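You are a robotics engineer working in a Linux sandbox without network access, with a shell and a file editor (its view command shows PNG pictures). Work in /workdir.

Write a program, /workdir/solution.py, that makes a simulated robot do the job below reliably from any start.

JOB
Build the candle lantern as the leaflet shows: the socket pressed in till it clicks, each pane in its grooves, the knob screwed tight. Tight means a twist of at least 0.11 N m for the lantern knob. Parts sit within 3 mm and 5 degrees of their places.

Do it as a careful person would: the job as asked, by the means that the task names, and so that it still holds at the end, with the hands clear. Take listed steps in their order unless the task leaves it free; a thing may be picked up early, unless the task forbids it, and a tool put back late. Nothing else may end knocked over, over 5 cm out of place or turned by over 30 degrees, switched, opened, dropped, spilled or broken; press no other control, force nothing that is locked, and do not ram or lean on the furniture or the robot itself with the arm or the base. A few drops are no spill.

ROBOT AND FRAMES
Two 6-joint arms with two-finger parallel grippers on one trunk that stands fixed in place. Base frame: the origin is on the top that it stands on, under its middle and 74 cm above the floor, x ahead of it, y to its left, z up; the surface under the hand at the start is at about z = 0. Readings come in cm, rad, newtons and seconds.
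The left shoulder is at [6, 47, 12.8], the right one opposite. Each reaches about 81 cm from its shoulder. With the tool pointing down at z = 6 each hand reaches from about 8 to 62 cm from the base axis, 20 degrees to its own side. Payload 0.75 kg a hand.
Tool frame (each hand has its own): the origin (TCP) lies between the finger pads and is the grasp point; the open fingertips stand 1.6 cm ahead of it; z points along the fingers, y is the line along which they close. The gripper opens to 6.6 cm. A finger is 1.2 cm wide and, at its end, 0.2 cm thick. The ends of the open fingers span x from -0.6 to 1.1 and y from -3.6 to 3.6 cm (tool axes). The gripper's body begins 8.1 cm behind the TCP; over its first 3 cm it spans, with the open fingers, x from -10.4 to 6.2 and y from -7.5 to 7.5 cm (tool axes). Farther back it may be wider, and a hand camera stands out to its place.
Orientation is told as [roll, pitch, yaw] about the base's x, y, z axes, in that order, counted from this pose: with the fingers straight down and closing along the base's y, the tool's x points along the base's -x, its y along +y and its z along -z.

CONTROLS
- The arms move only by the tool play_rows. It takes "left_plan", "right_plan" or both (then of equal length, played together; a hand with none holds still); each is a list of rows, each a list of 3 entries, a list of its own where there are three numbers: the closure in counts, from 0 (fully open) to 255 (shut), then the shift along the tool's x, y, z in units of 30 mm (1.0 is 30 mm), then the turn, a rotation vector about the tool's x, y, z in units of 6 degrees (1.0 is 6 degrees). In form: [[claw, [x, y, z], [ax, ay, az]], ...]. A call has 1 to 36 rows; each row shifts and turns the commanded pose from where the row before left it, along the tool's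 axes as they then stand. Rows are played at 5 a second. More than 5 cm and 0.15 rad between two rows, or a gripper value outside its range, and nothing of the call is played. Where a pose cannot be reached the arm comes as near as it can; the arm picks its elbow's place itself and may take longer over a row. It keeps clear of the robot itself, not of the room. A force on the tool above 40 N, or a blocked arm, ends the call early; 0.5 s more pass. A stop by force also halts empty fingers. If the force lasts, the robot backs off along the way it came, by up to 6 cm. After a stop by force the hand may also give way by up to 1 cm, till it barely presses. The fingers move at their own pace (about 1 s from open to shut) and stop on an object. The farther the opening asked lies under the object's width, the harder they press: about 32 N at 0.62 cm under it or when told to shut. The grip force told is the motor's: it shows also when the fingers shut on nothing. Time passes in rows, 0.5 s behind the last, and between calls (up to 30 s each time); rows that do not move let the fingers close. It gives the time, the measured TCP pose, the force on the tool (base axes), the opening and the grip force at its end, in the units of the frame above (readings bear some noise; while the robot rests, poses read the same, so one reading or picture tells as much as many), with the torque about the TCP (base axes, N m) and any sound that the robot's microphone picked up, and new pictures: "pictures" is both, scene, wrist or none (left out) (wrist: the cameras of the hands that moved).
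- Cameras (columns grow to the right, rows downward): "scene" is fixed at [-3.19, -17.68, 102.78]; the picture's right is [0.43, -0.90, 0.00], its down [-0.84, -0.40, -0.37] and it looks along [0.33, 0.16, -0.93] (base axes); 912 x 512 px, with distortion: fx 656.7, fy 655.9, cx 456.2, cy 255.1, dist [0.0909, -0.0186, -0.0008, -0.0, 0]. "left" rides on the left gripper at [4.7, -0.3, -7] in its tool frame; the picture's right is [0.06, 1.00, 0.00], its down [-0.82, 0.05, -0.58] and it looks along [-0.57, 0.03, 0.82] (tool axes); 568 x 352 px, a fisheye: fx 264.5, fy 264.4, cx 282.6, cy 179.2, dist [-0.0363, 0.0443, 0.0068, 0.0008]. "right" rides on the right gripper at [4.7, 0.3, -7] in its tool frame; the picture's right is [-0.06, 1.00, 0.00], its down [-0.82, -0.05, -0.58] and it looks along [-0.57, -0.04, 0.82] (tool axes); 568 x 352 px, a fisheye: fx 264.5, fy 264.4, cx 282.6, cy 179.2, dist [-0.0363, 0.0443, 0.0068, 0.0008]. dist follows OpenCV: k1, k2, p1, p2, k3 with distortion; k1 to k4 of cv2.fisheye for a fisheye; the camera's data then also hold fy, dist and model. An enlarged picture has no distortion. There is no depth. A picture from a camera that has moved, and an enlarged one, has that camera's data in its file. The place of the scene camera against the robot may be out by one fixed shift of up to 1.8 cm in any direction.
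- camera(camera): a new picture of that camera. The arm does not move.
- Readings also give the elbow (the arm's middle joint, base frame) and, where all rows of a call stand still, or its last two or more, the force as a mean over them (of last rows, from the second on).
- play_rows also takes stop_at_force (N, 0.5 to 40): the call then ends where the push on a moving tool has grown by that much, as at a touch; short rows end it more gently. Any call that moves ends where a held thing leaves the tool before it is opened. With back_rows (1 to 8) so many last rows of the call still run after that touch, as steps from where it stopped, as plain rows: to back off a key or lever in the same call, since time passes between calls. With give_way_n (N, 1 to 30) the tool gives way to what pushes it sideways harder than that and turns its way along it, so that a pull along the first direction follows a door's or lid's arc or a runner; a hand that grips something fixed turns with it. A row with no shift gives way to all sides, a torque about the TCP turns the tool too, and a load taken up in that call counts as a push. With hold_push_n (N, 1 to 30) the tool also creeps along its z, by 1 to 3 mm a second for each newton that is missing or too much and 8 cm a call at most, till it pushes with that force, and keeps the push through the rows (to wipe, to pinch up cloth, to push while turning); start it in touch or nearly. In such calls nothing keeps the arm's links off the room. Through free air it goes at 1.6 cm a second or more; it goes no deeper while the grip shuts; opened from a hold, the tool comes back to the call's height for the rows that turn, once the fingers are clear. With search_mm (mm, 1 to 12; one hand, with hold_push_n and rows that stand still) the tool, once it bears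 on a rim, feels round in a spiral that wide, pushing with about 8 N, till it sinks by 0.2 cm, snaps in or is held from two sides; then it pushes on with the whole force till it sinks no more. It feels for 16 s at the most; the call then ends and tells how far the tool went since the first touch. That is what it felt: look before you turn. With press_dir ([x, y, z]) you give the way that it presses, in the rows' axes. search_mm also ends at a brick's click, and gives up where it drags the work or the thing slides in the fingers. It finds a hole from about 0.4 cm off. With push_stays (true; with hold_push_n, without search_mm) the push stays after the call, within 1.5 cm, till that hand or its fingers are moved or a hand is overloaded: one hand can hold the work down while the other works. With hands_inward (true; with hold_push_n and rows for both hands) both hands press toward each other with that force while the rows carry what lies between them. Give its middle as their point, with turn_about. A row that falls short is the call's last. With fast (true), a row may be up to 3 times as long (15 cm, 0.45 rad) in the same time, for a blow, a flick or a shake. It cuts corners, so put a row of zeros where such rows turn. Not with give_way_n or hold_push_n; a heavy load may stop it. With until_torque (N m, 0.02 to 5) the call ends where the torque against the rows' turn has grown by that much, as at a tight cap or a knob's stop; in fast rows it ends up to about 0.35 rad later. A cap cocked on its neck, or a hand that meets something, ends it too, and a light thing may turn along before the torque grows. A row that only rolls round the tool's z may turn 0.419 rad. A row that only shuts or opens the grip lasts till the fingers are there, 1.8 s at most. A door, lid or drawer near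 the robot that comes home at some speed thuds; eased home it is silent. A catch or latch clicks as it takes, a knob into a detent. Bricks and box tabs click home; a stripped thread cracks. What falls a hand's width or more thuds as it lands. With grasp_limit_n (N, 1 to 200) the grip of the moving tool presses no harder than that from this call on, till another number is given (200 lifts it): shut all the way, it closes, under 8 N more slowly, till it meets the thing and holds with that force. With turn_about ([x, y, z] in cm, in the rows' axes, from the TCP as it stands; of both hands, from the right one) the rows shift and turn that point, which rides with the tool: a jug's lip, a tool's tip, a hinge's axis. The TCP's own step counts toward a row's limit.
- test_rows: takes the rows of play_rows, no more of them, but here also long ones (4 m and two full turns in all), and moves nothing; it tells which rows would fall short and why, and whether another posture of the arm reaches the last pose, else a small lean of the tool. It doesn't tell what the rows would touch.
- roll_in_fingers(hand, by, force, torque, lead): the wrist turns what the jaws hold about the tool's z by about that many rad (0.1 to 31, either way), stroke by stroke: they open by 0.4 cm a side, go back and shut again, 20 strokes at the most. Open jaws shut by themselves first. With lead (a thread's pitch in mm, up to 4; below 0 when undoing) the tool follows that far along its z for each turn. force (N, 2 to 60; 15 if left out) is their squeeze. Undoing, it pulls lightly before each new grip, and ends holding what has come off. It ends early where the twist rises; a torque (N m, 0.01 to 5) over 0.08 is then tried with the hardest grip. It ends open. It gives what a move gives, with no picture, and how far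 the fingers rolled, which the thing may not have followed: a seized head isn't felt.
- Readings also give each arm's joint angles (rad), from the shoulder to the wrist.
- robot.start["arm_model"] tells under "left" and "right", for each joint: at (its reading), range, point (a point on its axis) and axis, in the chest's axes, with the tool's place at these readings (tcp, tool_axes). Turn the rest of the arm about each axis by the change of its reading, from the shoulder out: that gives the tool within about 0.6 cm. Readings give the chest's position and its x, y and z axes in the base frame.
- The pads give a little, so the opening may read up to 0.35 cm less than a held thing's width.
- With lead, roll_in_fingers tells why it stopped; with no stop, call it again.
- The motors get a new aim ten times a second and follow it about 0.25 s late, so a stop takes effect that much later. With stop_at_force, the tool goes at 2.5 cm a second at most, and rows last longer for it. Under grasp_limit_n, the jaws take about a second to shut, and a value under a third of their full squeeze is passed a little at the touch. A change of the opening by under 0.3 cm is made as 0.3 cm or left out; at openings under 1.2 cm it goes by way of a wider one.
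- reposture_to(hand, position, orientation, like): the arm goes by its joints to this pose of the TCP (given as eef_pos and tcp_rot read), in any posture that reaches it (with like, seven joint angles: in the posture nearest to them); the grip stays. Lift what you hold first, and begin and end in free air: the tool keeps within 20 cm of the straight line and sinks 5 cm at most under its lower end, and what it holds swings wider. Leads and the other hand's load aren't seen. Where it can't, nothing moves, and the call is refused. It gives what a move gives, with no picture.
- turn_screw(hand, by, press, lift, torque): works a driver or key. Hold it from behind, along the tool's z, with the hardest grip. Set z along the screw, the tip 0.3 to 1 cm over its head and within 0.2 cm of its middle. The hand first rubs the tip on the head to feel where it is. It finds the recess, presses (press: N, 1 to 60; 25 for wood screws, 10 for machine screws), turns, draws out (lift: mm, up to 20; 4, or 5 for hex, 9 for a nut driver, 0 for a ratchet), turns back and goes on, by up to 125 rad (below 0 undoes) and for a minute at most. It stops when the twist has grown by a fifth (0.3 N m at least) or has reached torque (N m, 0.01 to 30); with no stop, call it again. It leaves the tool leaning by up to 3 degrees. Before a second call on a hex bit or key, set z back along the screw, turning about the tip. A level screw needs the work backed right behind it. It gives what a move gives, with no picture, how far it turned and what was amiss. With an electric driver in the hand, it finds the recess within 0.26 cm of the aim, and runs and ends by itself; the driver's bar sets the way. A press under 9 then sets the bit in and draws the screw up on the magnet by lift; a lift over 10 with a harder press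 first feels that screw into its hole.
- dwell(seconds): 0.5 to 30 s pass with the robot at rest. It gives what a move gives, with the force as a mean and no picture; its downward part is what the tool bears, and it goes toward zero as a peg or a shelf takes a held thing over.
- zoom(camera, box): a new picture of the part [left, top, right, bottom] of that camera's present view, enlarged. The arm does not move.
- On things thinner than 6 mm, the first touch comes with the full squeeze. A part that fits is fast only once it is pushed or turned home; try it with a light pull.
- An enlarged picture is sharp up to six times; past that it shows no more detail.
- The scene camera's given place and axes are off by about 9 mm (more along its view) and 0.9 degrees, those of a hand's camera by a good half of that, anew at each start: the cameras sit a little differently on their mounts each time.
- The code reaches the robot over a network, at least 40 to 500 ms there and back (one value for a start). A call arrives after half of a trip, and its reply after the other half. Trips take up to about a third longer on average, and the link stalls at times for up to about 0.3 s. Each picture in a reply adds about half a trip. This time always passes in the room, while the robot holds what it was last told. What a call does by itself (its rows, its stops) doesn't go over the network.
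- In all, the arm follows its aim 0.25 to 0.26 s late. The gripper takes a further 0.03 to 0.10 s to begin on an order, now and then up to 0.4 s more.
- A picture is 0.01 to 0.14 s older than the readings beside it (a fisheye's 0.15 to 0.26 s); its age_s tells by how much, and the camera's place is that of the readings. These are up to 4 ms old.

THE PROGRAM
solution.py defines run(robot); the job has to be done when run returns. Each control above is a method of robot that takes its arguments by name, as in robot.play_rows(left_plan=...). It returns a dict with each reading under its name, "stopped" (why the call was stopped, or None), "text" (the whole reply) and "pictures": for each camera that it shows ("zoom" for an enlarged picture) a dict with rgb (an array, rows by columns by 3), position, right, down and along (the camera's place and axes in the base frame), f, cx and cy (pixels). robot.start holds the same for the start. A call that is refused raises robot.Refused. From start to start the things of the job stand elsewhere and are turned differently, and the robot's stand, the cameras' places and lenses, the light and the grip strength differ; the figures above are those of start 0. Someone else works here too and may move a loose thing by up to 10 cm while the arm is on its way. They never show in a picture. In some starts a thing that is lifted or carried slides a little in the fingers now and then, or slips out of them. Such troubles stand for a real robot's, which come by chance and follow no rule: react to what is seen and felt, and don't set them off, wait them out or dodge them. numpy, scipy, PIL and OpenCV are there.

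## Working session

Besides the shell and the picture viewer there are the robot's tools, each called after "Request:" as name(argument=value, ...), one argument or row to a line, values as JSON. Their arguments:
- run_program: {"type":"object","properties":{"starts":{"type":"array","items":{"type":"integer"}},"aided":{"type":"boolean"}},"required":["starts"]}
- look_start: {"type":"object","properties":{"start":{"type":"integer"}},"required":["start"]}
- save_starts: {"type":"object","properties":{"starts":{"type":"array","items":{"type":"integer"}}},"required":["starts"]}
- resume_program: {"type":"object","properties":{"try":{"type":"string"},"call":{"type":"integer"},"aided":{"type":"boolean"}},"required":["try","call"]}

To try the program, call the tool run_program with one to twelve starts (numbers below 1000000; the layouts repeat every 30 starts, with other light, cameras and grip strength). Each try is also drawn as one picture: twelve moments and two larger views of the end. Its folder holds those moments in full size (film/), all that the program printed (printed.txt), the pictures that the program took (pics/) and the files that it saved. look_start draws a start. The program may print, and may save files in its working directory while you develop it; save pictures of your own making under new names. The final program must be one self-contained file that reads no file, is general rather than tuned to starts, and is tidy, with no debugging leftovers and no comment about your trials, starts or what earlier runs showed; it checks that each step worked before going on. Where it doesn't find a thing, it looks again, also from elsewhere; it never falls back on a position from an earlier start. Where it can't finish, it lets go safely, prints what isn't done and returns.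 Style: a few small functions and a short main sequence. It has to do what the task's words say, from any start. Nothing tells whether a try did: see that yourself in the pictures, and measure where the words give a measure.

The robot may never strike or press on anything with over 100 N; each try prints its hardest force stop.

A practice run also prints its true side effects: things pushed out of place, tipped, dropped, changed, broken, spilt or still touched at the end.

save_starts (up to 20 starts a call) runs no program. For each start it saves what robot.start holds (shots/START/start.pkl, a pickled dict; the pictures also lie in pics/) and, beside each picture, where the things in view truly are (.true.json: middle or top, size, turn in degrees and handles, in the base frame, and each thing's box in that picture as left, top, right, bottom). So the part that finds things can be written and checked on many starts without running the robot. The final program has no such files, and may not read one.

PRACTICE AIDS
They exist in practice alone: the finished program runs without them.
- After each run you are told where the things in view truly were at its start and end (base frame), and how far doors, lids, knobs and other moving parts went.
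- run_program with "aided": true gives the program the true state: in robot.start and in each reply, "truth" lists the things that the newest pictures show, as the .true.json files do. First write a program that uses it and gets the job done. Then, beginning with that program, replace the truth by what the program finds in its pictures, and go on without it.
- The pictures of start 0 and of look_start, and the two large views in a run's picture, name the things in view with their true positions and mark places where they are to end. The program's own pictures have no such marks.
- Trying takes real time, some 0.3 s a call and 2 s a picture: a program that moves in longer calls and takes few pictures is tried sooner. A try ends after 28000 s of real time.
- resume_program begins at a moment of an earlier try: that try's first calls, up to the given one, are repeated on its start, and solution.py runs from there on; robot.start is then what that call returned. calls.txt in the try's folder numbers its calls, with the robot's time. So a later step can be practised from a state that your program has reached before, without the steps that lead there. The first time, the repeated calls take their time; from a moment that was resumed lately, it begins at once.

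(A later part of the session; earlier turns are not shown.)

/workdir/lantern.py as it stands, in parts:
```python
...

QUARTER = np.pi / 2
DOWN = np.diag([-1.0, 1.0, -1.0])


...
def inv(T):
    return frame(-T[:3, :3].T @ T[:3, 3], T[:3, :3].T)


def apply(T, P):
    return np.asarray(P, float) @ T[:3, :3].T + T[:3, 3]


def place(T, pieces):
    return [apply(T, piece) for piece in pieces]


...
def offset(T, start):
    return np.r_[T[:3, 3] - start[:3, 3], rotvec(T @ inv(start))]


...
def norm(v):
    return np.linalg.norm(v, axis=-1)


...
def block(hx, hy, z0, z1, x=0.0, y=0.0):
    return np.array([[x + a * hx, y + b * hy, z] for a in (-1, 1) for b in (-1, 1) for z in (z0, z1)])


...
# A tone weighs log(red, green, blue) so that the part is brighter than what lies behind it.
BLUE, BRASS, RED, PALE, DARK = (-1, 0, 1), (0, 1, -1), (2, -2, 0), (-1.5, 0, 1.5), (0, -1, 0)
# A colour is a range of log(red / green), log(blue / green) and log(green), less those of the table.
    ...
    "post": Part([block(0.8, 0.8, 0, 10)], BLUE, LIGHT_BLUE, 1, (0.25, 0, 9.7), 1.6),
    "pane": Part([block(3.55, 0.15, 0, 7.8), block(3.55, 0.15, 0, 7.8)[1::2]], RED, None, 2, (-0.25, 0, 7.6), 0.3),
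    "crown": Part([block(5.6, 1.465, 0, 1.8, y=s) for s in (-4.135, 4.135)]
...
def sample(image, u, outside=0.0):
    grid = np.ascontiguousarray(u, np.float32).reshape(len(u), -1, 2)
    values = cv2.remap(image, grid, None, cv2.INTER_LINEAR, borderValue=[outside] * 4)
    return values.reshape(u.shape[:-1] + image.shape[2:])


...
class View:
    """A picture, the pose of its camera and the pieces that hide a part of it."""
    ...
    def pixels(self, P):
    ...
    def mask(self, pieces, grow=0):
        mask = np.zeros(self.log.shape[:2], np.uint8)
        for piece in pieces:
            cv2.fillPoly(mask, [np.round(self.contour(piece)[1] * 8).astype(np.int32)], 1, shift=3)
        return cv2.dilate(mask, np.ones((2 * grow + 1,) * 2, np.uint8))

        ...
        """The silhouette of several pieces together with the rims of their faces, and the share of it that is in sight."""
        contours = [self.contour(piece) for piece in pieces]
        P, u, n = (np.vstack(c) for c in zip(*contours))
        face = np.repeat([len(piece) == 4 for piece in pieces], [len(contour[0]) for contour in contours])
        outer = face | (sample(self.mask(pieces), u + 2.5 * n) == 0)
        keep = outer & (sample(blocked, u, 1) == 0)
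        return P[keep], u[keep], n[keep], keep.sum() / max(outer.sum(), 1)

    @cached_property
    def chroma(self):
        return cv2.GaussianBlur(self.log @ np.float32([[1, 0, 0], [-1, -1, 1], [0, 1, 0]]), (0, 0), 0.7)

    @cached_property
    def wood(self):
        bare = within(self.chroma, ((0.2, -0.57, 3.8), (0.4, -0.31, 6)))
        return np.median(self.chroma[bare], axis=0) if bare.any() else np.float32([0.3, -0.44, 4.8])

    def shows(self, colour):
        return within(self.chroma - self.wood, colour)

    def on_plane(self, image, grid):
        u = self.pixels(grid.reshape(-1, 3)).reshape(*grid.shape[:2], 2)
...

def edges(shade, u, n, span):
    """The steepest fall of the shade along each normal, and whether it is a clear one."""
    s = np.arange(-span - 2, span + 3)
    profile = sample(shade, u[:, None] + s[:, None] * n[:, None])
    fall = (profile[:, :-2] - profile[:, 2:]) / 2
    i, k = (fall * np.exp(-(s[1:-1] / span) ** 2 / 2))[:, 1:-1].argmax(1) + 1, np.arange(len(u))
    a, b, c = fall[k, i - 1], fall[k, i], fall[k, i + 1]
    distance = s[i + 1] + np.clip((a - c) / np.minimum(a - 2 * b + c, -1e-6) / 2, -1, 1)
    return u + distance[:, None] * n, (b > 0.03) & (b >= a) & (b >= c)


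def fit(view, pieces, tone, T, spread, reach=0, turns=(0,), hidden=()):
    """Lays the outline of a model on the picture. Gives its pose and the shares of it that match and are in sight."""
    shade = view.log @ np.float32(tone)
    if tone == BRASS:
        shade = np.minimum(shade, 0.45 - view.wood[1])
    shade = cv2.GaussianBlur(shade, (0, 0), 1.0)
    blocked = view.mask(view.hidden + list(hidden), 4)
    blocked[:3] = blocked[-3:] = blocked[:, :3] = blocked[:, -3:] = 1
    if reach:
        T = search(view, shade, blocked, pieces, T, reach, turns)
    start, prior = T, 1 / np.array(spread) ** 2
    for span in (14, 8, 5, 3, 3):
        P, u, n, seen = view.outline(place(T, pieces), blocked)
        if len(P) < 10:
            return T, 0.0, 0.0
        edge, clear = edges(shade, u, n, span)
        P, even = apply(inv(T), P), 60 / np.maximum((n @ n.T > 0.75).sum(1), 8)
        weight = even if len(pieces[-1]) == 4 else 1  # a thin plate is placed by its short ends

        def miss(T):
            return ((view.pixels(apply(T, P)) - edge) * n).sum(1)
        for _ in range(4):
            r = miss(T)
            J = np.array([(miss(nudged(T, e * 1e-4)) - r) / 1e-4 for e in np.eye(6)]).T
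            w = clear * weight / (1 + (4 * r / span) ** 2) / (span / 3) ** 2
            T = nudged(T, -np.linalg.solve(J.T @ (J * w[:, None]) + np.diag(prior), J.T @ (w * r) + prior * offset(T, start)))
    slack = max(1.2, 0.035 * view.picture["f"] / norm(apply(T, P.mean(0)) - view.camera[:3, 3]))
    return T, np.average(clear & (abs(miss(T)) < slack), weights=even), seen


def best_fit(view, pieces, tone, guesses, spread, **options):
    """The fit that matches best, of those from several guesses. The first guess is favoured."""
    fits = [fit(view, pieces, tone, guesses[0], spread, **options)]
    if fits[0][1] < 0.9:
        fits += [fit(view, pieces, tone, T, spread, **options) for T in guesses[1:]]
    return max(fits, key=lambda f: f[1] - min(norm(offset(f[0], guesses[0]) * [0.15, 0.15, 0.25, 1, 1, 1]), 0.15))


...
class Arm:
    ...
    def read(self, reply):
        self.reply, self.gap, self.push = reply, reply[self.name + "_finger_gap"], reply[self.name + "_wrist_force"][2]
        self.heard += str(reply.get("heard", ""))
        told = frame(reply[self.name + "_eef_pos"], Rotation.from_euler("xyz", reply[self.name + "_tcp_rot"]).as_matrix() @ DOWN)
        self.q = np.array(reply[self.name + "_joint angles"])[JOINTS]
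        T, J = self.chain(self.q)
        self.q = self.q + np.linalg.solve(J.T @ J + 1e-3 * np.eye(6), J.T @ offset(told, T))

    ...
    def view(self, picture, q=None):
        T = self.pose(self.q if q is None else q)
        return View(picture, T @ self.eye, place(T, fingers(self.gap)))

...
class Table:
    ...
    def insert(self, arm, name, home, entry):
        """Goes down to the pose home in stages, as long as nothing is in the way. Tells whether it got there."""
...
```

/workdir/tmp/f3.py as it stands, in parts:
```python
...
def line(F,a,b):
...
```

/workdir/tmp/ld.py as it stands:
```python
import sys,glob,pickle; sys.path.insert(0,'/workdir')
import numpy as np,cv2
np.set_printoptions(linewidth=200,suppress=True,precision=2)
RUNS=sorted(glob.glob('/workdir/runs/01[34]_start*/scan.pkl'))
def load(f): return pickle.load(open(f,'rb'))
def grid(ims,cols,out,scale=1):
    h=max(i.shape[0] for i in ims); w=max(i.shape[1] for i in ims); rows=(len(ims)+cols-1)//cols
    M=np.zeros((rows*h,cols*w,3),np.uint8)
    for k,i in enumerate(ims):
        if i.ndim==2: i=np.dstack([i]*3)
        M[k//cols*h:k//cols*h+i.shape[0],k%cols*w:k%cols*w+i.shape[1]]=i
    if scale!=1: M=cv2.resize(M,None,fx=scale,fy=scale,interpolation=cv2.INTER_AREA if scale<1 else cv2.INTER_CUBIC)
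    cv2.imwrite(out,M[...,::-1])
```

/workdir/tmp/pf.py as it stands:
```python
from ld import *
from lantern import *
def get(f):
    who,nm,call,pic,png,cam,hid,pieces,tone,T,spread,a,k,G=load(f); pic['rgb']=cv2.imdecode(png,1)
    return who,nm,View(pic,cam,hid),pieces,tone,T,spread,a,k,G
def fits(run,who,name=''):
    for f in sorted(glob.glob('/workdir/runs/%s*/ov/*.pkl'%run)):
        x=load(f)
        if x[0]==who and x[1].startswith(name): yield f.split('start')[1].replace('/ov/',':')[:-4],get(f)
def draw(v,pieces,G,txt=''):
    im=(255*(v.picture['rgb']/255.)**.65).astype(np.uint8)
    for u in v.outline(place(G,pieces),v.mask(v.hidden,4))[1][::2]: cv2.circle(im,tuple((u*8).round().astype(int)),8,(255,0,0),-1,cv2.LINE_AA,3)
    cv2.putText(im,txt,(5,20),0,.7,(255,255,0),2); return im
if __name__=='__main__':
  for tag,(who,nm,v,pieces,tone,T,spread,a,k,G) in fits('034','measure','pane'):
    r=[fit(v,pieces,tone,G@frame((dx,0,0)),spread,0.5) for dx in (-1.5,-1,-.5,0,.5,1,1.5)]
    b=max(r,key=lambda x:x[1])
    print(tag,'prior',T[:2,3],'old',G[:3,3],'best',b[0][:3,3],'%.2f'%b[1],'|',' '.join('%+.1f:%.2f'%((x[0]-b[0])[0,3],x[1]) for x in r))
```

View /workdir/tmp/a.png

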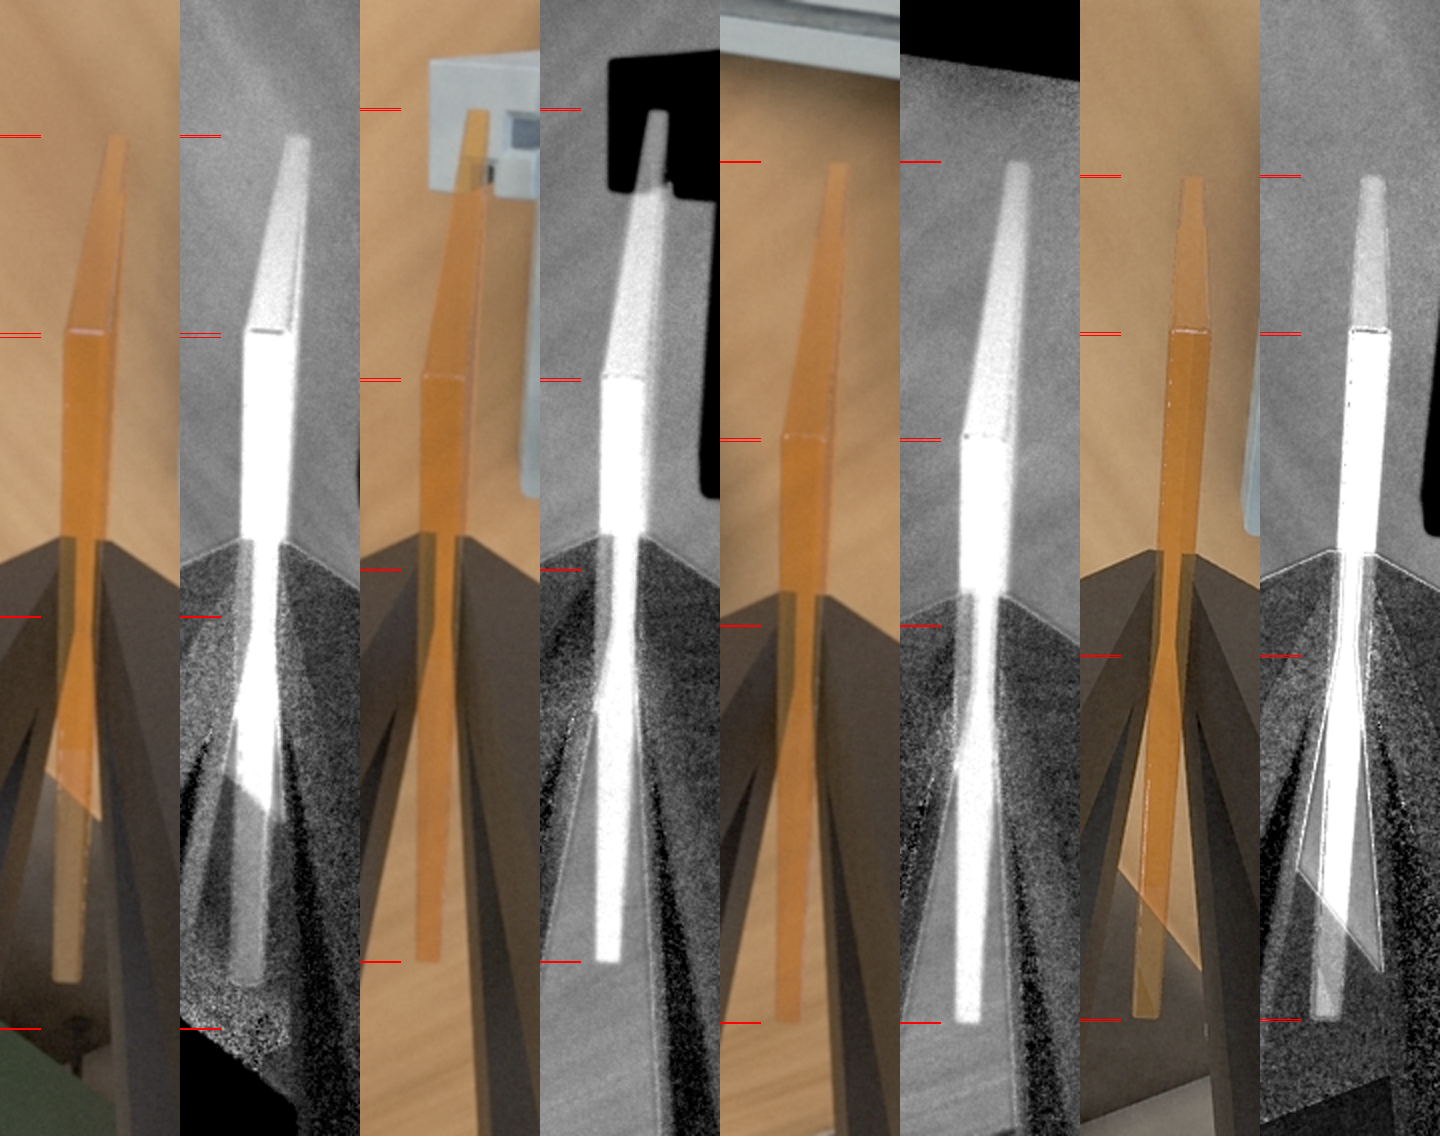

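```bash
cd /workdir
cat > tmp/c3.py <<'E'
# reference ends by a ridge profile vs. the fit's ends
import sys; sys.path.insert(0,'/workdir/tmp'); sys.path.insert(0,'/workdir')
from pf import *
import lantern as m
np.set_printoptions(precision=2,suppress=True,linewidth=200)
def ends(v,P):
    """pixel error (true - model) of rear-top and front-bottom ends along the pane"""
    sh=cv2.GaussianBlur(v.log@np.float32(RED),(0,0),1.0); out=[]
    c=(P[[0,1,4,5]]+P[[2,3,6,7]])/2   # mid-plane corners
    top=c[np.argsort(c[:,2])[:2]]; bot=c[np.argsort(c[:,2])[2:]]
    rear=top[top[:,0].argmin()]; ft=top[top[:,0].argmax()]; fb=bot[bot[:,0].argmax()]
    for e,o in((rear,ft),(fb,ft)):
        u,w=v.pixels(np.array([e,o])); d=(u-w)/norm(u-w); n=np.array([-d[1],d[0]])
        hw=norm(np.diff(v.pixels(np.array([e+(0,.15,0),e-(0,.15,0)])),axis=0))[0]/2
        t=np.arange(-55,56); L=u+t[:,None]*d
        r=np.mean([sample(sh,L+k*n*hw) for k in(-.4,0,.4)],0)-np.mean([sample(sh,L+k*n*(hw+j)) for k in(-1,1) for j in(3,4,5)],0)
        r=np.clip(r,-.1,.45); s=np.array([r[i-12:i].mean()-r[i+1:i+13].mean() for i in range(12,len(t)-13)])
        out+=[t[12+s.argmax()],s.max()]
    return out
if __name__=='__main__':
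  for run in sys.argv[1:]:
    for tag,(who,nm,v,pieces,tone,T,spread,a,k,G) in fits(run,'inspect','pane'):
        if len(pieces)==1: pieces=[pieces[0],pieces[0][np.argsort(pieces[0][:,2])[:4]]]
        F,mt,_=m.best_fit(v,pieces,tone,m.SLIDES,spread)
        e0,e1=ends(v,place(G,pieces)[0]),ends(v,place(F,pieces)[0]); d=offset(F,np.eye(4))
        bad=max(abs(e1[0]),abs(e1[2]))>2 or mt<.6
        print(run,tag,'old %+3d %+3d'%(e0[0],e0[2]),'new %+3d(%.2f) %+3d(%.2f)'%tuple(e1),'m %.2f'%mt,'x %+.2f z %+.2f a %+.1f'%(d[0],d[2],np.degrees(d[4])),'***'*int(bad))
E
time python tmp/c3.py 038 040 | tee tmp/c3_old.txt
```

```text
038 70:052 old  +3  +0 new  +3(0.25)  +0(0.23) m 0.72 x +0.04 z -0.01 a +0.1 ***
038 70:057 old  +0  +0 new  +0(0.42)  +0(0.21) m 0.89 x -0.06 z -0.04 a +0.1 
038 70:062 old  +0  +0 new  +0(0.25)  +0(0.23) m 0.91 x -0.16 z +0.41 a +2.5 
038 70:067 old  +0  +0 new  +0(0.43)  +0(0.21) m 0.98 x +0.02 z -0.05 a +0.1 
038 71:050 old +16  +0 new +16(0.19)  +0(0.21) m 0.91 x +0.09 z -0.13 a -0.2 ***
038 71:055 old  +0  +0 new  +0(0.45)  +0(0.23) m 0.93 x -0.01 z -0.08 a -0.4 
038 71:060 old  -1  +0 new  -1(0.44)  +0(0.28) m 0.90 x +0.20 z -0.01 a -0.6 
038 71:065 old  +0  +1 new  +0(0.43)  +1(0.20) m 0.90 x +0.14 z -0.11 a -0.1 
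040 69:048 old  +4  +0 new  +4(0.23)  +0(0.18) m 0.55 x -0.05 z -0.13 a +0.2 ***
040 69:053 old  +0  +0 new  +0(0.43)  +0(0.30) m 0.90 x -0.20 z +0.02 a +0.5 
040 69:056 old  +0  +0 new  +0(0.46)  +0(0.32) m 0.90 x -0.02 z -0.01 a +0.9 
040 69:061 old  +1  +0 new  +1(0.46)  +0(0.32) m 0.89 x -0.18 z +0.06 a -0.0 
040 69:066 old  +0  +0 new  +0(0.42)  +0(0.21) m 0.93 x -0.18 z +0.02 a +0.5 
040 72:052 old  -1  +0 new  -1(0.14)  +0(0.24) m 0.77 x +0.00 z -0.19 a +0.7 
040 72:055 old  +0  +0 new  +0(0.31)  +0(0.22) m 0.74 x +0.05 z -0.00 a -2.7 
040 72:060 old  +0  +0 new  +0(0.41)  +0(0.21) m 0.87 x -0.32 z +0.31 a +3.1 
040 72:065 old +19  +0 new +19(0.27)  +0(0.18) m 0.73 x -0.12 z -0.23 a +2.8 ***
040 72:070 old  +0  +1 new  +0(0.43)  +1(0.43) m 0.87 x -0.48 z +0.58 a +7.7 
040 72:073 old  +0  -1 new  +0(0.41)  -1(0.19) m 0.86 x +0.00 z -0.01 a +0.3 
040 73:053 old  +1  +0 new  +1(0.32)  +0(0.18) m 0.67 x +0.03 z -0.16 a +0.5 
040 73:058 old  +0  +0 new  +0(0.44)  +0(0.18) m 0.90 x -0.16 z -0.00 a +0.7 
040 73:063 old  +0  +0 new  +0(0.27)  +0(0.22) m 0.80 x -0.12 z -0.19 a +0.6 
040 73:068 old  +1  +1 new  +1(0.42)  +1(0.17) m 0.87 x -0.24 z -0.08 a +1.2 
040 74:054 old  +0  +0 new  +0(0.40)  +0(0.16) m 0.92 x +0.05 z +0.04 a +0.1 
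040 74:059 old  +0  +0 new  +0(0.44)  +0(0.23) m 0.91 x +0.02 z -0.06 a +0.2 
040 74:064 old  -3  +0 new  -3(0.39)  +0(0.26) m 0.85 x -0.11 z -0.03 a +0.2 ***
040 74:069 old  -1  +0 new  -1(0.42)  +0(0.22) m 0.96 x -0.13 z +0.04 a +0.4 
040 75:055 old  +0  +1 new  +0(0.43)  +1(0.24) m 0.91 x +0.04 z -0.19 a +0.8 
040 75:060 old  +0  +1 new  +0(0.41)  +1(0.24) m 0.85 x +0.03 z -0.11 a -0.1 
040 75:065 old  +1  +1 new  +1(0.45)  +1(0.19) m 0.90 x -0.02 z -0.07 a +0.6 
040 75:070 old  +8  +1 new  +8(0.26)  +1(0.19) m 0.85 x +0.40 z -0.33 a -0.3 ***
040 76:054 old  +0  +1 new  +0(0.42)  +1(0.19) m 0.90 x -0.02 z -0.17 a +0.7 
040 76:059 old  +0  +1 new  +0(0.43)  +1(0.26) m 0.91 x -0.07 z -0.08 a +0.1 
040 76:064 old  -1  +1 new  -1(0.45)  +1(0.24) m 0.88 x -0.12 z -0.08 a +0.3 
040 76:069 old  +0  +1 new  +0(0.42)  +1(0.15) m 0.91 x +0.08 z -0.20 a +0.2 
040 77:053 old  +1  +0 new  +1(0.43)  +0(0.22) m 0.90 x -0.02 z -0.11 a +0.7 
040 77:058 old  -2  +0 new  -2(0.42)  +0(0.26) m 0.69 x -0.06 z -0.10 a +0.7 
040 77:063 old  +0  +1 new  +0(0.37)  +1(0.26) m 0.86 x +0.14 z -0.11 a +0.1 
040 77:068 old  +1  +0 new  +1(0.50)  +0(0.19) m 0.90 x +0.05 z -0.18 a +0.7 
040 79:052 old  +0  +0 new  +0(0.42)  +0(0.17) m 0.92 x +0.04 z -0.12 a -0.0 
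040 79:057 old  +1  +0 new  +1(0.44)  +0(0.18) m 0.91 x -0.01 z -0.03 a -0.0 
040 79:062 old  +0  +0 new  +0(0.44)  +0(0.30) m 0.97 x -0.04 z +0.00 a -0.0 
040 79:067 old  +1  +0 new  +1(0.42)  +0(0.32) m 0.91 x +0.26 z -0.11 a +0.0 
real	0m57.626s
user	0m56.834s
sys	0m0.416s
```

```bash
cd /workdir && cp lantern.py tmp/lantern_v5.py && python - <<'E'
s=open('lantern.py').read()
s=s.replace('''def edges(shade, u, n, span):
    """The steepest fall of the shade along each normal, and whether it is a clear one."""''','''def edges(shade, u, n, span, grain):
    """The steepest fall of the shade along each normal, and whether it stands out from the grain."""''')
s=s.replace("(b > 0.03) & (b >= a)","(b > sample(grain, u)) & (b >= a)")
s=s.replace("edge, clear = edges(shade, u, n, span)","edge, clear = edges(shade, u, n, span, view.grain)")
s=s.replace('''    @cached_property
    def wood(self):''','''    @cached_property
    def grain(self):
        return np.maximum(GR * cv2.blur(np.exp(-self.log[..., 1]), (7, 7)), 0.03)

    @cached_property
    def wood(self):''')
s=s.replace("QUARTER = np.pi / 2\n","QUARTER = np.pi / 2\nimport os; GR = float(os.environ.get('GR', 2))\n",1)
open('lantern.py','w').write(s)
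E
(GR=1.5 python tmp/c3.py 038 040 > tmp/c3_a.txt &  GR=2.5 python tmp/c3.py 038 040 > tmp/c3_b.txt; wait); grep '\*\*\*' tmp/c3_a.txt; echo; grep '\*\*\*' tmp/c3_b.txt
```

```text
038 70:052 old  +3  +0 new  +4(0.25)  +0(0.23) m 0.65 x +0.04 z +0.01 a +0.1 ***
038 71:050 old +16  +0 new +15(0.19)  -1(0.21) m 0.84 x +0.09 z -0.13 a -0.2 ***
040 69:048 old  +4  +0 new  -1(0.25)  +0(0.18) m 0.59 x -0.02 z -0.25 a +0.2 ***
040 72:065 old +19  +0 new  +5(0.28)  +0(0.19) m 0.67 x -0.04 z -0.57 a +2.4 ***
040 74:064 old  -3  +0 new  -3(0.39)  +0(0.26) m 0.85 x -0.11 z -0.03 a +0.2 ***
040 75:070 old  +8  +1 new +15(0.26)  +1(0.19) m 0.67 x +0.36 z -0.15 a -0.1 ***

038 70:052 old  +3  +0 new  +4(0.26)  +0(0.23) m 0.60 x +0.04 z -0.00 a +0.1 ***
038 71:050 old +16  +0 new +16(0.19)  +0(0.21) m 0.72 x +0.09 z -0.13 a -0.2 ***
040 69:048 old  +4  +0 new  +3(0.24)  +0(0.19) m 0.50 x -0.06 z -0.14 a +0.3 ***
040 72:052 old  -1  +0 new  -1(0.14)  +0(0.24) m 0.53 x +0.00 z -0.19 a +0.7 ***
040 72:065 old +19  +0 new  +6(0.28)  +0(0.19) m 0.58 x -0.04 z -0.56 a +2.4 ***
040 73:053 old  +1  +0 new  +1(0.32)  +6(0.18) m 0.63 x +0.01 z -0.08 a -0.4 ***
040 74:064 old  -3  +0 new  -3(0.39)  +0(0.26) m 0.86 x -0.11 z -0.03 a +0.2 ***
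040 75:070 old  +8  +1 new +16(0.26)  +1(0.19) m 0.61 x +0.36 z -0.13 a -0.1 ***
```

```bash
cd /workdir && cat > tmp/c4.py <<'E'
import sys; sys.path.insert(0,'/workdir/tmp'); sys.path.insert(0,'/workdir')
from pf import *
cols=[]
for t in sys.argv[1:]:
    r,i=t.split(':'); who,nm,v,pieces,tone,T,spread,a,k,G=get(glob.glob('/workdir/runs/%s/ov/%03d.pkl'%(r,int(i)))[0])
    P=place(G,pieces)[0]; u=v.pixels(P); rgb=v.picture['rgb'].astype(np.float32); im=(255*(rgb/255.)**.65).astype(np.uint8)
    x0=int(u[:,0].mean())-28; S=1.7; W=56
    def f(sh,g): sh=cv2.GaussianBlur(sh,(0,0),1)[:,x0:x0+W]; return np.dstack([np.uint8(np.clip((sh-np.median(sh))*g+100,0,255))]*3)
    L=np.log(rgb+50)
    ims=[im[:,x0:x0+W],f(v.log@np.float32(RED),200),f(rgb@np.float32((1,-.5,-.5))/100,400),f(L@np.float32((2,-1,-1)),300)]
    ims=[cv2.resize(i,None,fx=S,fy=S,interpolation=cv2.INTER_CUBIC) for i in ims]
    for p in u: cv2.line(ims[0],(0,int((p[1]+.5)*S)),(20,int((p[1]+.5)*S)),(255,0,0),1)
    cols+=ims
cv2.imwrite('/workdir/tmp/a.png',np.hstack(cols)[...,::-1])
E
python tmp/c4.py 040_start72:65 038_start71:50 040_start75:70 040_start69:48
```

```text
(no output)
```

View /workdir/tmp/a.png

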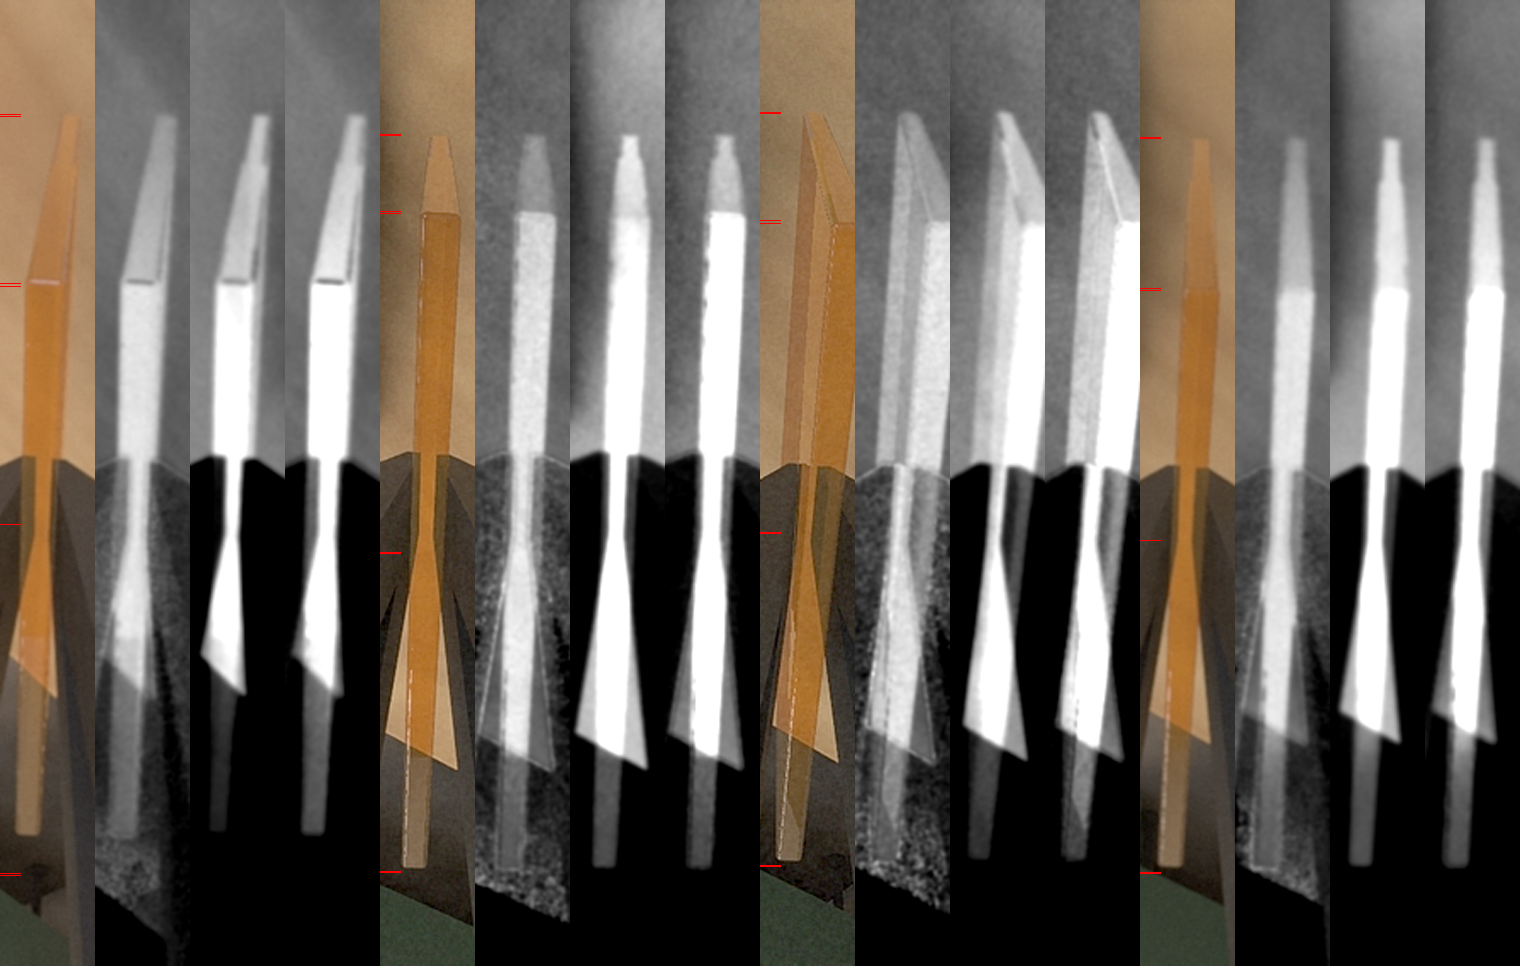

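```bash
cd /workdir && cp tmp/lantern_v5.py lantern.py && python - <<'E'
s=open('lantern.py').read()
s=s.replace('''BLUE, BRASS, RED, PALE, DARK = (-1, 0, 1), (0, 1, -1), (2, -2, 0), (-1.5, 0, 1.5), (0, -1, 0)''',
'''BLUE, BRASS, RED, AMBER, PALE, DARK = (-1, 0, 1), (0, 1, -1), (2, -2, 0), (2, -1, -1), (-1.5, 0, 1.5), (0, -1, 0)''')
s=s.replace('''block(3.55, 0.15, 0, 7.8)[1::2]], RED,''','''block(3.55, 0.15, 0, 7.8)[1::2]], AMBER,''')
s=s.replace('''    shade = view.log @ np.float32(tone)
    if tone == BRASS:
        shade = np.minimum(shade, 0.45 - view.wood[1])
    shade = cv2.GaussianBlur(shade, (0, 0), 1.0)
    blocked = view.mask(view.hidden + list(hidden), 4)
''','''    shade, blocked = view.shade(tone), view.mask(view.hidden + list(hidden), 4)
''')
s=s.replace('''    def shows(self, colour):''','''    def shade(self, tone):
        """The picture in one tone. For the see-through panes, the grain of dark patches is subdued."""
        shade = (np.log(self.picture["rgb"] + np.float32(50)) if tone == AMBER else self.log) @ np.float32(tone)
        return cv2.GaussianBlur(np.minimum(shade, 0.45 - self.wood[1]) if tone == BRASS else shade, (0, 0), 1.0)

    def shows(self, colour):''')
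open('lantern.py','w').write(s)
s=open('tmp/c3.py').read()
s=s.replace("sh=cv2.GaussianBlur(v.log@np.float32(RED),(0,0),1.0)","sh=v.shade(AMBER)").replace("m.best_fit(v,pieces,tone,","m.best_fit(v,pieces,AMBER,")
open('tmp/c3.py','w').write(s)
E
(python tmp/c3.py 038 040 > tmp/c3_a.txt & python tmp/c3.py 034 037 > tmp/c3_b.txt; wait); cat tmp/c3_a.txt | awk '{print $1,$2,$4,$5,$7,$8,$9,$10,$11,$12,$13,$14,$15,$16,$17,$18,$19,$20}' | column -t | awk 'NR<=43' | cut -c1-120 | grep -E '\*\*\*|m +0\.[67]'; echo; wc -l tmp/c3_b.txt; grep '\*\*\*' tmp/c3_b.txt
```

```text
72 tmp/c3_b.txt
034 61:048 old +10  +1 new  +0(0.38)  +6(0.15) m 0.84 x -0.39 z -0.16 a -2.7 ***
034 61:056 old  +4  +2 new  +4(0.26)  +2(0.21) m 0.81 x +0.17 z -0.09 a +0.2 ***
034 62:050 old  +9  +2 new  +1(0.26) +10(0.32) m 0.62 x +0.08 z +0.05 a -3.3 ***
034 62:058 old  +1  +6 new  +1(0.44) +20(0.28) m 0.77 x +0.09 z +0.12 a -2.6 ***
034 64:048 old +13 -26 new  +0(0.37) -26(0.10) m 0.89 x +0.23 z -0.38 a +0.2 ***
034 64:059 old -27 -28 new  +1(0.44) +27(0.14) m 0.69 x -0.04 z -0.55 a -10.9 ***
034 64:064 old -27 -37 new -43(0.20)  +1(0.19) m 0.46 x -0.47 z +0.05 a -4.0 ***
034 64:070 old +41 -43 new +15(0.23) -18(0.04) m 0.37 x -0.38 z -0.29 a -8.0 ***
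034 64:076 old  -7 -43 new +42(0.15) -28(0.01) m 0.18 x -0.34 z +0.03 a +0.3 ***
034 65:055 old  -1  +1 new  +0(0.44) -43(0.21) m 0.88 x +0.00 z +0.02 a -1.6 ***
034 66:046 old  +1 -21 new  +1(0.44) +13(0.02) m 0.86 x -0.09 z -0.07 a -0.1 ***
034 66:050 old  +1  +5 new  +1(0.43) -21(0.09) m 0.86 x -0.01 z +0.04 a -0.2 ***
034 66:054 old  +0  +5 new  +0(0.28)  +6(0.12) m 0.85 x +0.11 z +0.04 a -0.9 ***
034 66:058 old  +1 -43 new  +1(0.44) -43(0.08) m 0.87 x +0.02 z -0.00 a -0.5 ***
034 67:044 old  +1 +10 new  +1(0.44)  +6(0.17) m 0.89 x +0.45 z -0.34 a -0.4 ***
034 67:049 old -34 -42 new  -3(0.10)  +2(0.15) m 0.43 x -0.00 z +0.12 a +11.9 ***
034 67:053 old  +6 -31 new +11(0.20) -43(0.21) m 0.19 x -0.14 z -0.02 a -0.0 ***
034 67:058 old +18  +8 new  +0(0.22) +11(0.21) m 0.53 x +0.18 z -0.21 a -9.3 ***
034 67:064 old +14 -33 new  -1(0.14) -37(0.16) m 0.27 x +0.60 z +0.01 a -0.4 ***
034 67:069 old  +1 -37 new  +1(0.42) -42(0.15) m 0.83 x -0.00 z -0.07 a +0.2 ***
034 67:074 old  +1 -15 new  +1(0.19)  +3(0.11) m 0.69 x -0.05 z -0.01 a -0.5 ***
034 67:078 old +29 -43 new +24(0.07) -43(0.00) m 0.37 x +0.10 z +0.09 a +0.3 ***
034 67:084 old +42 -43 new +37(0.05) -43(0.00) m 0.19 x -0.10 z -0.01 a +0.1 ***
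034 67:090 old +42 -43 new +40(0.06) -43(0.00) m 0.22 x +0.00 z -0.02 a +0.5 ***
034 67:096 old +42 -43 new +41(0.14) -43(0.00) m 0.30 x -0.66 z +0.01 a +3.0 ***
034 67:102 old +42 -43 new  +0(0.20) -30(0.18) m 0.36 x -0.37 z -0.38 a -9.8 ***
034 67:108 old +41 -43 new +37(0.03) -43(0.00) m 0.21 x -0.00 z +0.00 a +0.0 ***
034 68:056 old  +1 -42 new  +0(0.22) -43(0.10) m 0.72 x -0.01 z -0.15 a +1.3 ***
037 69:057 old  +0 +11 new  +0(0.39) +17(0.35) m 0.89 x -0.07 z +0.13 a -0.9 ***
037 69:061 old  +0  -4 new  +0(0.25) +10(0.45) m 0.58 x +0.09 z +0.38 a +11.1 ***
037 69:064 old  +0  +2 new  +0(0.23) +21(0.42) m 0.70 x -0.03 z -0.09 a +1.0 ***
037 69:065 old +16 +20 new +16(0.29) +21(0.40) m 0.78 x -0.48 z -0.06 a +5.1 ***
037 69:068 old  +1  +1 new  +0(0.21) +28(0.44) m 0.86 x -0.39 z +0.12 a +2.1 ***
037 69:069 old  +6 +19 new  +6(0.40) +23(0.43) m 0.79 x -0.35 z +0.02 a +2.7 ***
037 69:073 old  -1 +14 new  -1(0.41) +21(0.42) m 0.87 x -0.28 z +0.05 a +2.3 ***
037 69:076 old -12 +15 new -12(0.23)  +1(0.41) m 0.87 x +0.14 z -0.24 a +1.4 ***
037 69:079 old -17 +14 new -17(0.21) +21(0.43) m 0.84 x -0.11 z +0.12 a -0.0 ***
037 69:082 old -18 +15 new -18(0.20)  +1(0.41) m 0.91 x +0.12 z -0.23 a +1.3 ***
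037 69:085 old  -1 +14 new  -1(0.20) +22(0.43) m 0.87 x -0.14 z +0.13 a -0.0 ***bash: column: command not found
```

```bash
cd /workdir && cut -c5- tmp/c3_a.txt | awk '{printf "%s %s/%s %s %s %s x%s z%s a%s %s\n",$1,$3,$4,$6 $7 $8 $9,"","",$13,$15,$17,$18}' | head -0; grep -cE '.' tmp/c3_a.txt; grep -E '\*\*\*|m 0\.[4567]' tmp/c3_a.txt; grep -E '72:065|71:050|75:070|69:048' tmp/c3_a.txt; awk '{for(i=1;i<=NF;i++) if($i=="z") printf "%s ",$(i+1)}' tmp/c3_a.txt
```

```text
43
038 70:052 old  +1  +0 new  +1(0.35)  +0(0.25) m 0.79 x +0.04 z -0.00 a +0.1 
040 69:048 old  -2  -1 new  +0(0.34)  +0(0.22) m 0.78 x -0.09 z -0.07 a +0.5 
040 72:052 old  -2  +0 new  -1(0.41)  +9(0.27) m 0.80 x -0.05 z -0.04 a -0.5 ***
040 73:053 old  +0  +0 new  +0(0.44)  +0(0.21) m 0.79 x -0.02 z -0.12 a +0.7 
040 73:063 old  -2  +0 new  +0(0.37)  +6(0.14) m 0.79 x -0.24 z +0.12 a -2.3 ***
040 77:053 old  +0  +0 new  +0(0.43) +17(0.27) m 0.88 x -0.12 z +0.11 a -1.8 ***
040 77:058 old  -1  +0 new  -1(0.37)  +0(0.30) m 0.59 x -0.06 z -0.09 a +0.8 ***
040 77:063 old  -1  +0 new  +0(0.43) +14(0.27) m 0.83 x +0.07 z +0.08 a -2.0 ***
040 77:068 old  +0  +0 new  +1(0.48) +15(0.23) m 0.74 x -0.03 z +0.02 a -1.5 ***
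038 71:050 old  -2  +0 new  -1(0.31)  +0(0.24) m 0.83 x +0.04 z -0.08 a +0.2 
040 69:048 old  -2  -1 new  +0(0.34)  +0(0.22) m 0.78 x -0.09 z -0.07 a +0.5 
040 72:065 old -23  +0 new  +0(0.35)  +0(0.22) m 0.84 x -0.27 z +0.40 a +3.6 
040 75:070 old  -2  +1 new  +0(0.30)  +0(0.26) m 0.82 x +0.34 z -0.26 a +0.2 
-0.00 -0.02 +0.44 -0.05 -0.08 -0.06 -0.00 -0.11 -0.07 +0.02 +0.00 +0.06 +0.03 -0.04 +0.02 +0.32 +0.40 +0.58 -0.01 -0.12 +0.01 +0.12 -0.07 +0.05 -0.06 -0.03 +0.08 -0.19 -0.10 -0.06 -0.26 -0.17 -0.08 -0.04 -0.17 +0.11 -0.09 +0.08 +0.02 -0.11 -0.02 +0.02 -0.11 
```

```bash
cd /workdir && python tmp/c4.py 040_start72:52 040_start77:53 040_start77:63 040_start77:58
```

```text
(no output)
```

View /workdir/tmp/a.png

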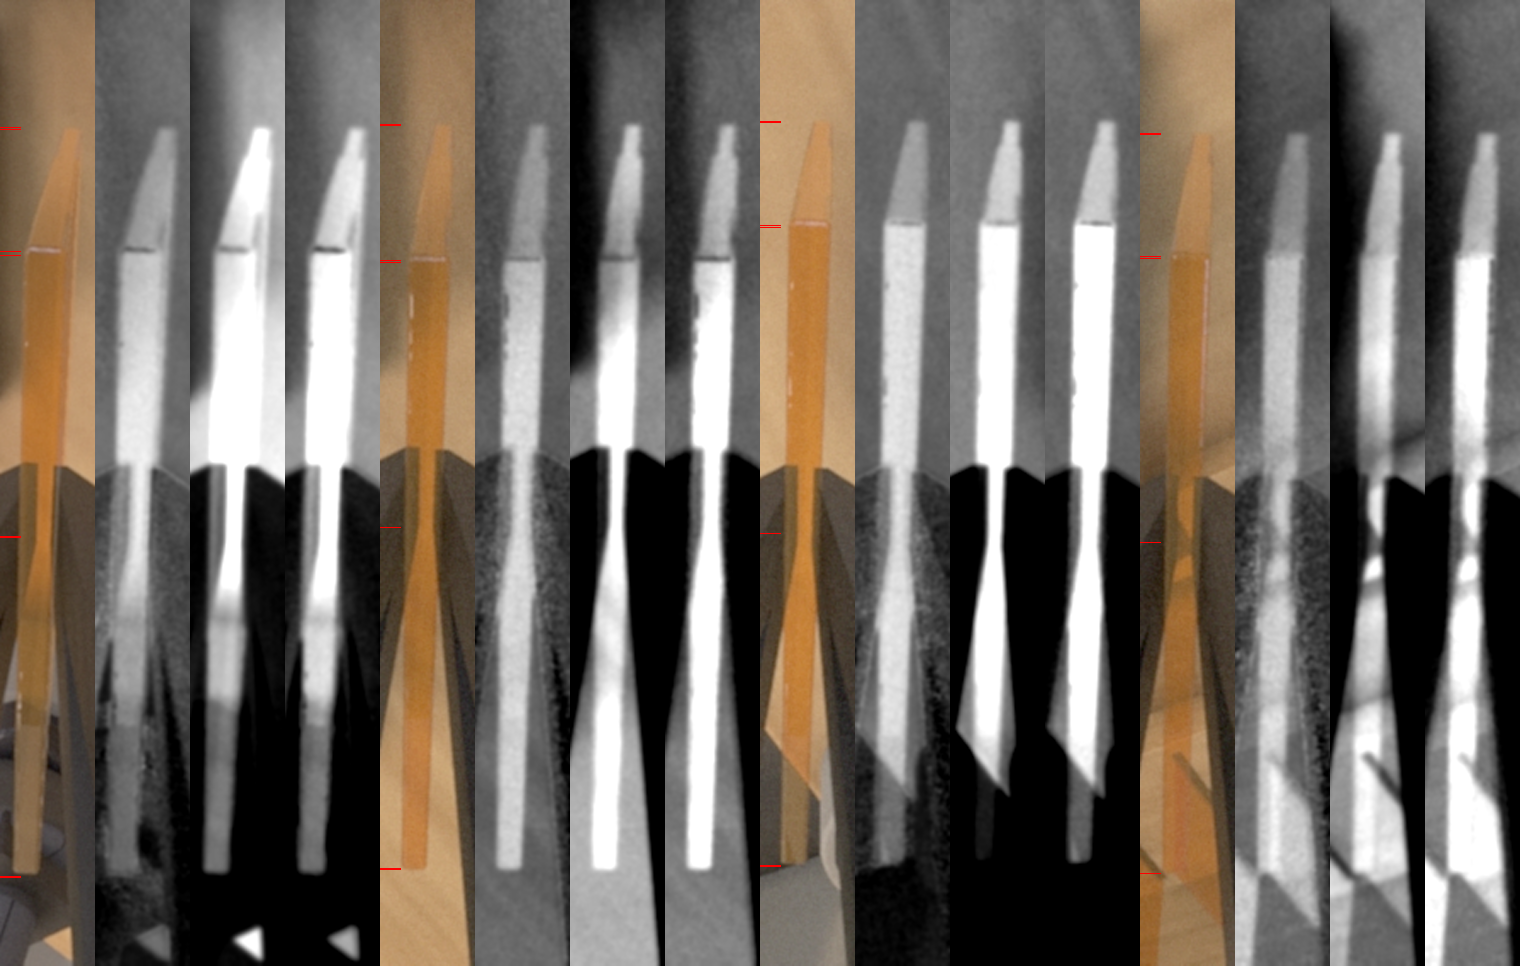

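```bash
cd /workdir && cat > tmp/c5.py <<'E'
import sys; sys.path.insert(0,'/workdir/tmp'); sys.path.insert(0,'/workdir')
from c3 import *
tone=tuple(map(float,sys.argv[1].split(','))); floor=float(sys.argv[2]); old=View.shade
def shade(s,t):
    if t==tone: return cv2.GaussianBlur(np.log(s.picture['rgb']+np.float32(floor))@np.float32(t),(0,0),1.)
    return old(s,t)
ms=[];bad=[]
for run in ('038','040'):
    for tag,(who,nm,v,pieces,_,T,spread,a,k,G) in fits(run,'inspect','pane'):
        View.shade=shade; F,mt,_=m.best_fit(v,pieces,tone,m.SLIDES,spread); View.shade=old
        e=ends(v,place(F,pieces)[0]); ms.append(mt)
        if max(abs(e[0]),abs(e[2]))>2: bad.append('%s %+d %+d'%(tag,e[0],e[2]))
print(tone,floor,'match min %.2f mean %.2f'%(min(ms),np.mean(ms)),bad)
E
(python tmp/c5.py 1.4,-0.7,-0.7 50; python tmp/c5.py 2.01,-2,0 50; python tmp/c5.py 2.01,-1.5,-0.5 30) & (python tmp/c5.py 1,-0.5,-0.5 50; python tmp/c5.py 3,-3,0 50;  python tmp/c5.py 1.5,-1,-0.5 30); wait
```

```text
(1.4, -0.7, -0.7) 50.0 match min 0.52 mean 0.83 ['72:052 -1 +10', '72:060 +0 +27', '77:053 +0 +16', '77:068 +1 +21']
(1.0, -0.5, -0.5) 50.0 match min 0.48 mean 0.75 ['70:057 +0 +12', '71:055 +0 +9', '71:065 +0 +4', '69:048 +0 +15', '69:066 +0 +22', '72:052 -1 +10', '72:060 +0 +26', '72:065 +0 -35', '73:053 +0 +7', '73:063 +0 +4', '73:068 +0 +9', '74:054 +0 +19', '75:065 +0 +5', '76:069 +0 +8', '77:053 +0 +13', '77:063 +0 +9', '77:068 +1 +15', '79:052 +0 +5', '79:057 +0 +11']
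(3.0, -3.0, 0.0) 50.0 match min 0.65 mean 0.87 ['74:064 -3 +0', '77:068 +0 +10']
(2.01, -2.0, 0.0) 50.0 match min 0.55 mean 0.82 ['74:064 -3 +0', '77:068 +0 +12']
(1.5, -1.0, -0.5) 30.0 match min 0.58 mean 0.85 ['77:053 +0 +13', '79:052 +0 +11']
(2.01, -1.5, -0.5) 30.0 match min 0.66 mean 0.87 []
```

```bash
cd /workdir && python - <<'E'
s=open('lantern.py').read()
s=s.replace("(2, -2, 0), (2, -1, -1),","(2, -2, 0), (3, -3, 0),")
old='''        P, even = apply(inv(T), P), 60 / np.maximum((n @ n.T > 0.75).sum(1), 8)
        weight = even if len(pieces[-1]) == 4 else 1  # a thin plate is placed by its short ends
'''
new='''        P, alike = apply(inv(T), P), n @ n.T > 0.75
        weight, even = 1, 60 / np.maximum(alike.sum(1), 8)
        if len(pieces[-1]) == 4:  # a thin plate is placed by its short ends
            weight = even = 60 / np.maximum((alike & (abs(n @ u.T - (n * u).sum(1)[:, None]) < LN)).sum(1), FL)
'''
assert old in s
s=s.replace(old,new).replace("QUARTER = np.pi / 2\n","QUARTER = np.pi / 2\nimport os; LN = float(os.environ.get('LN', 20)); FL = float(os.environ.get('FL', 3))\n",1)
open('lantern.py','w').write(s)
s=open('tmp/c3.py').read()
s=s.replace("sh=v.shade(AMBER)","sh=cv2.GaussianBlur(np.log(v.picture['rgb']+np.float32(40))@np.float32((2,-1.3,-.7)),(0,0),1.)")
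open('tmp/c3.py','w').write(s)
E
(python tmp/c5.py 3,-3,0 50; python tmp/c5.py 2,-1,-1 50; python tmp/c5.py 2.5,-2,-0.5 30) & (python tmp/c5.py 2.5,-2.5,0 30; FL=5 python tmp/c5.py 3,-3,0 50;  python tmp/c5.py 4,-4,0 50); wait
```

```text
(3.0, -3.0, 0.0) 50.0 match min 0.68 mean 0.88 ['74:064 -3 +0']
(2.5, -2.5, 0.0) 30.0 match min 0.67 mean 0.88 ['74:064 -3 +0']
(3.0, -3.0, 0.0) 50.0 match min 0.66 mean 0.88 ['74:064 -3 +0']
(2.0, -1.0, -1.0) 50.0 match min 0.70 mean 0.87 []
(4.0, -4.0, 0.0) 50.0 match min 0.73 mean 0.90 ['74:064 -3 +0']
(2.5, -2.0, -0.5) 30.0 match min 0.71 mean 0.88 []
```

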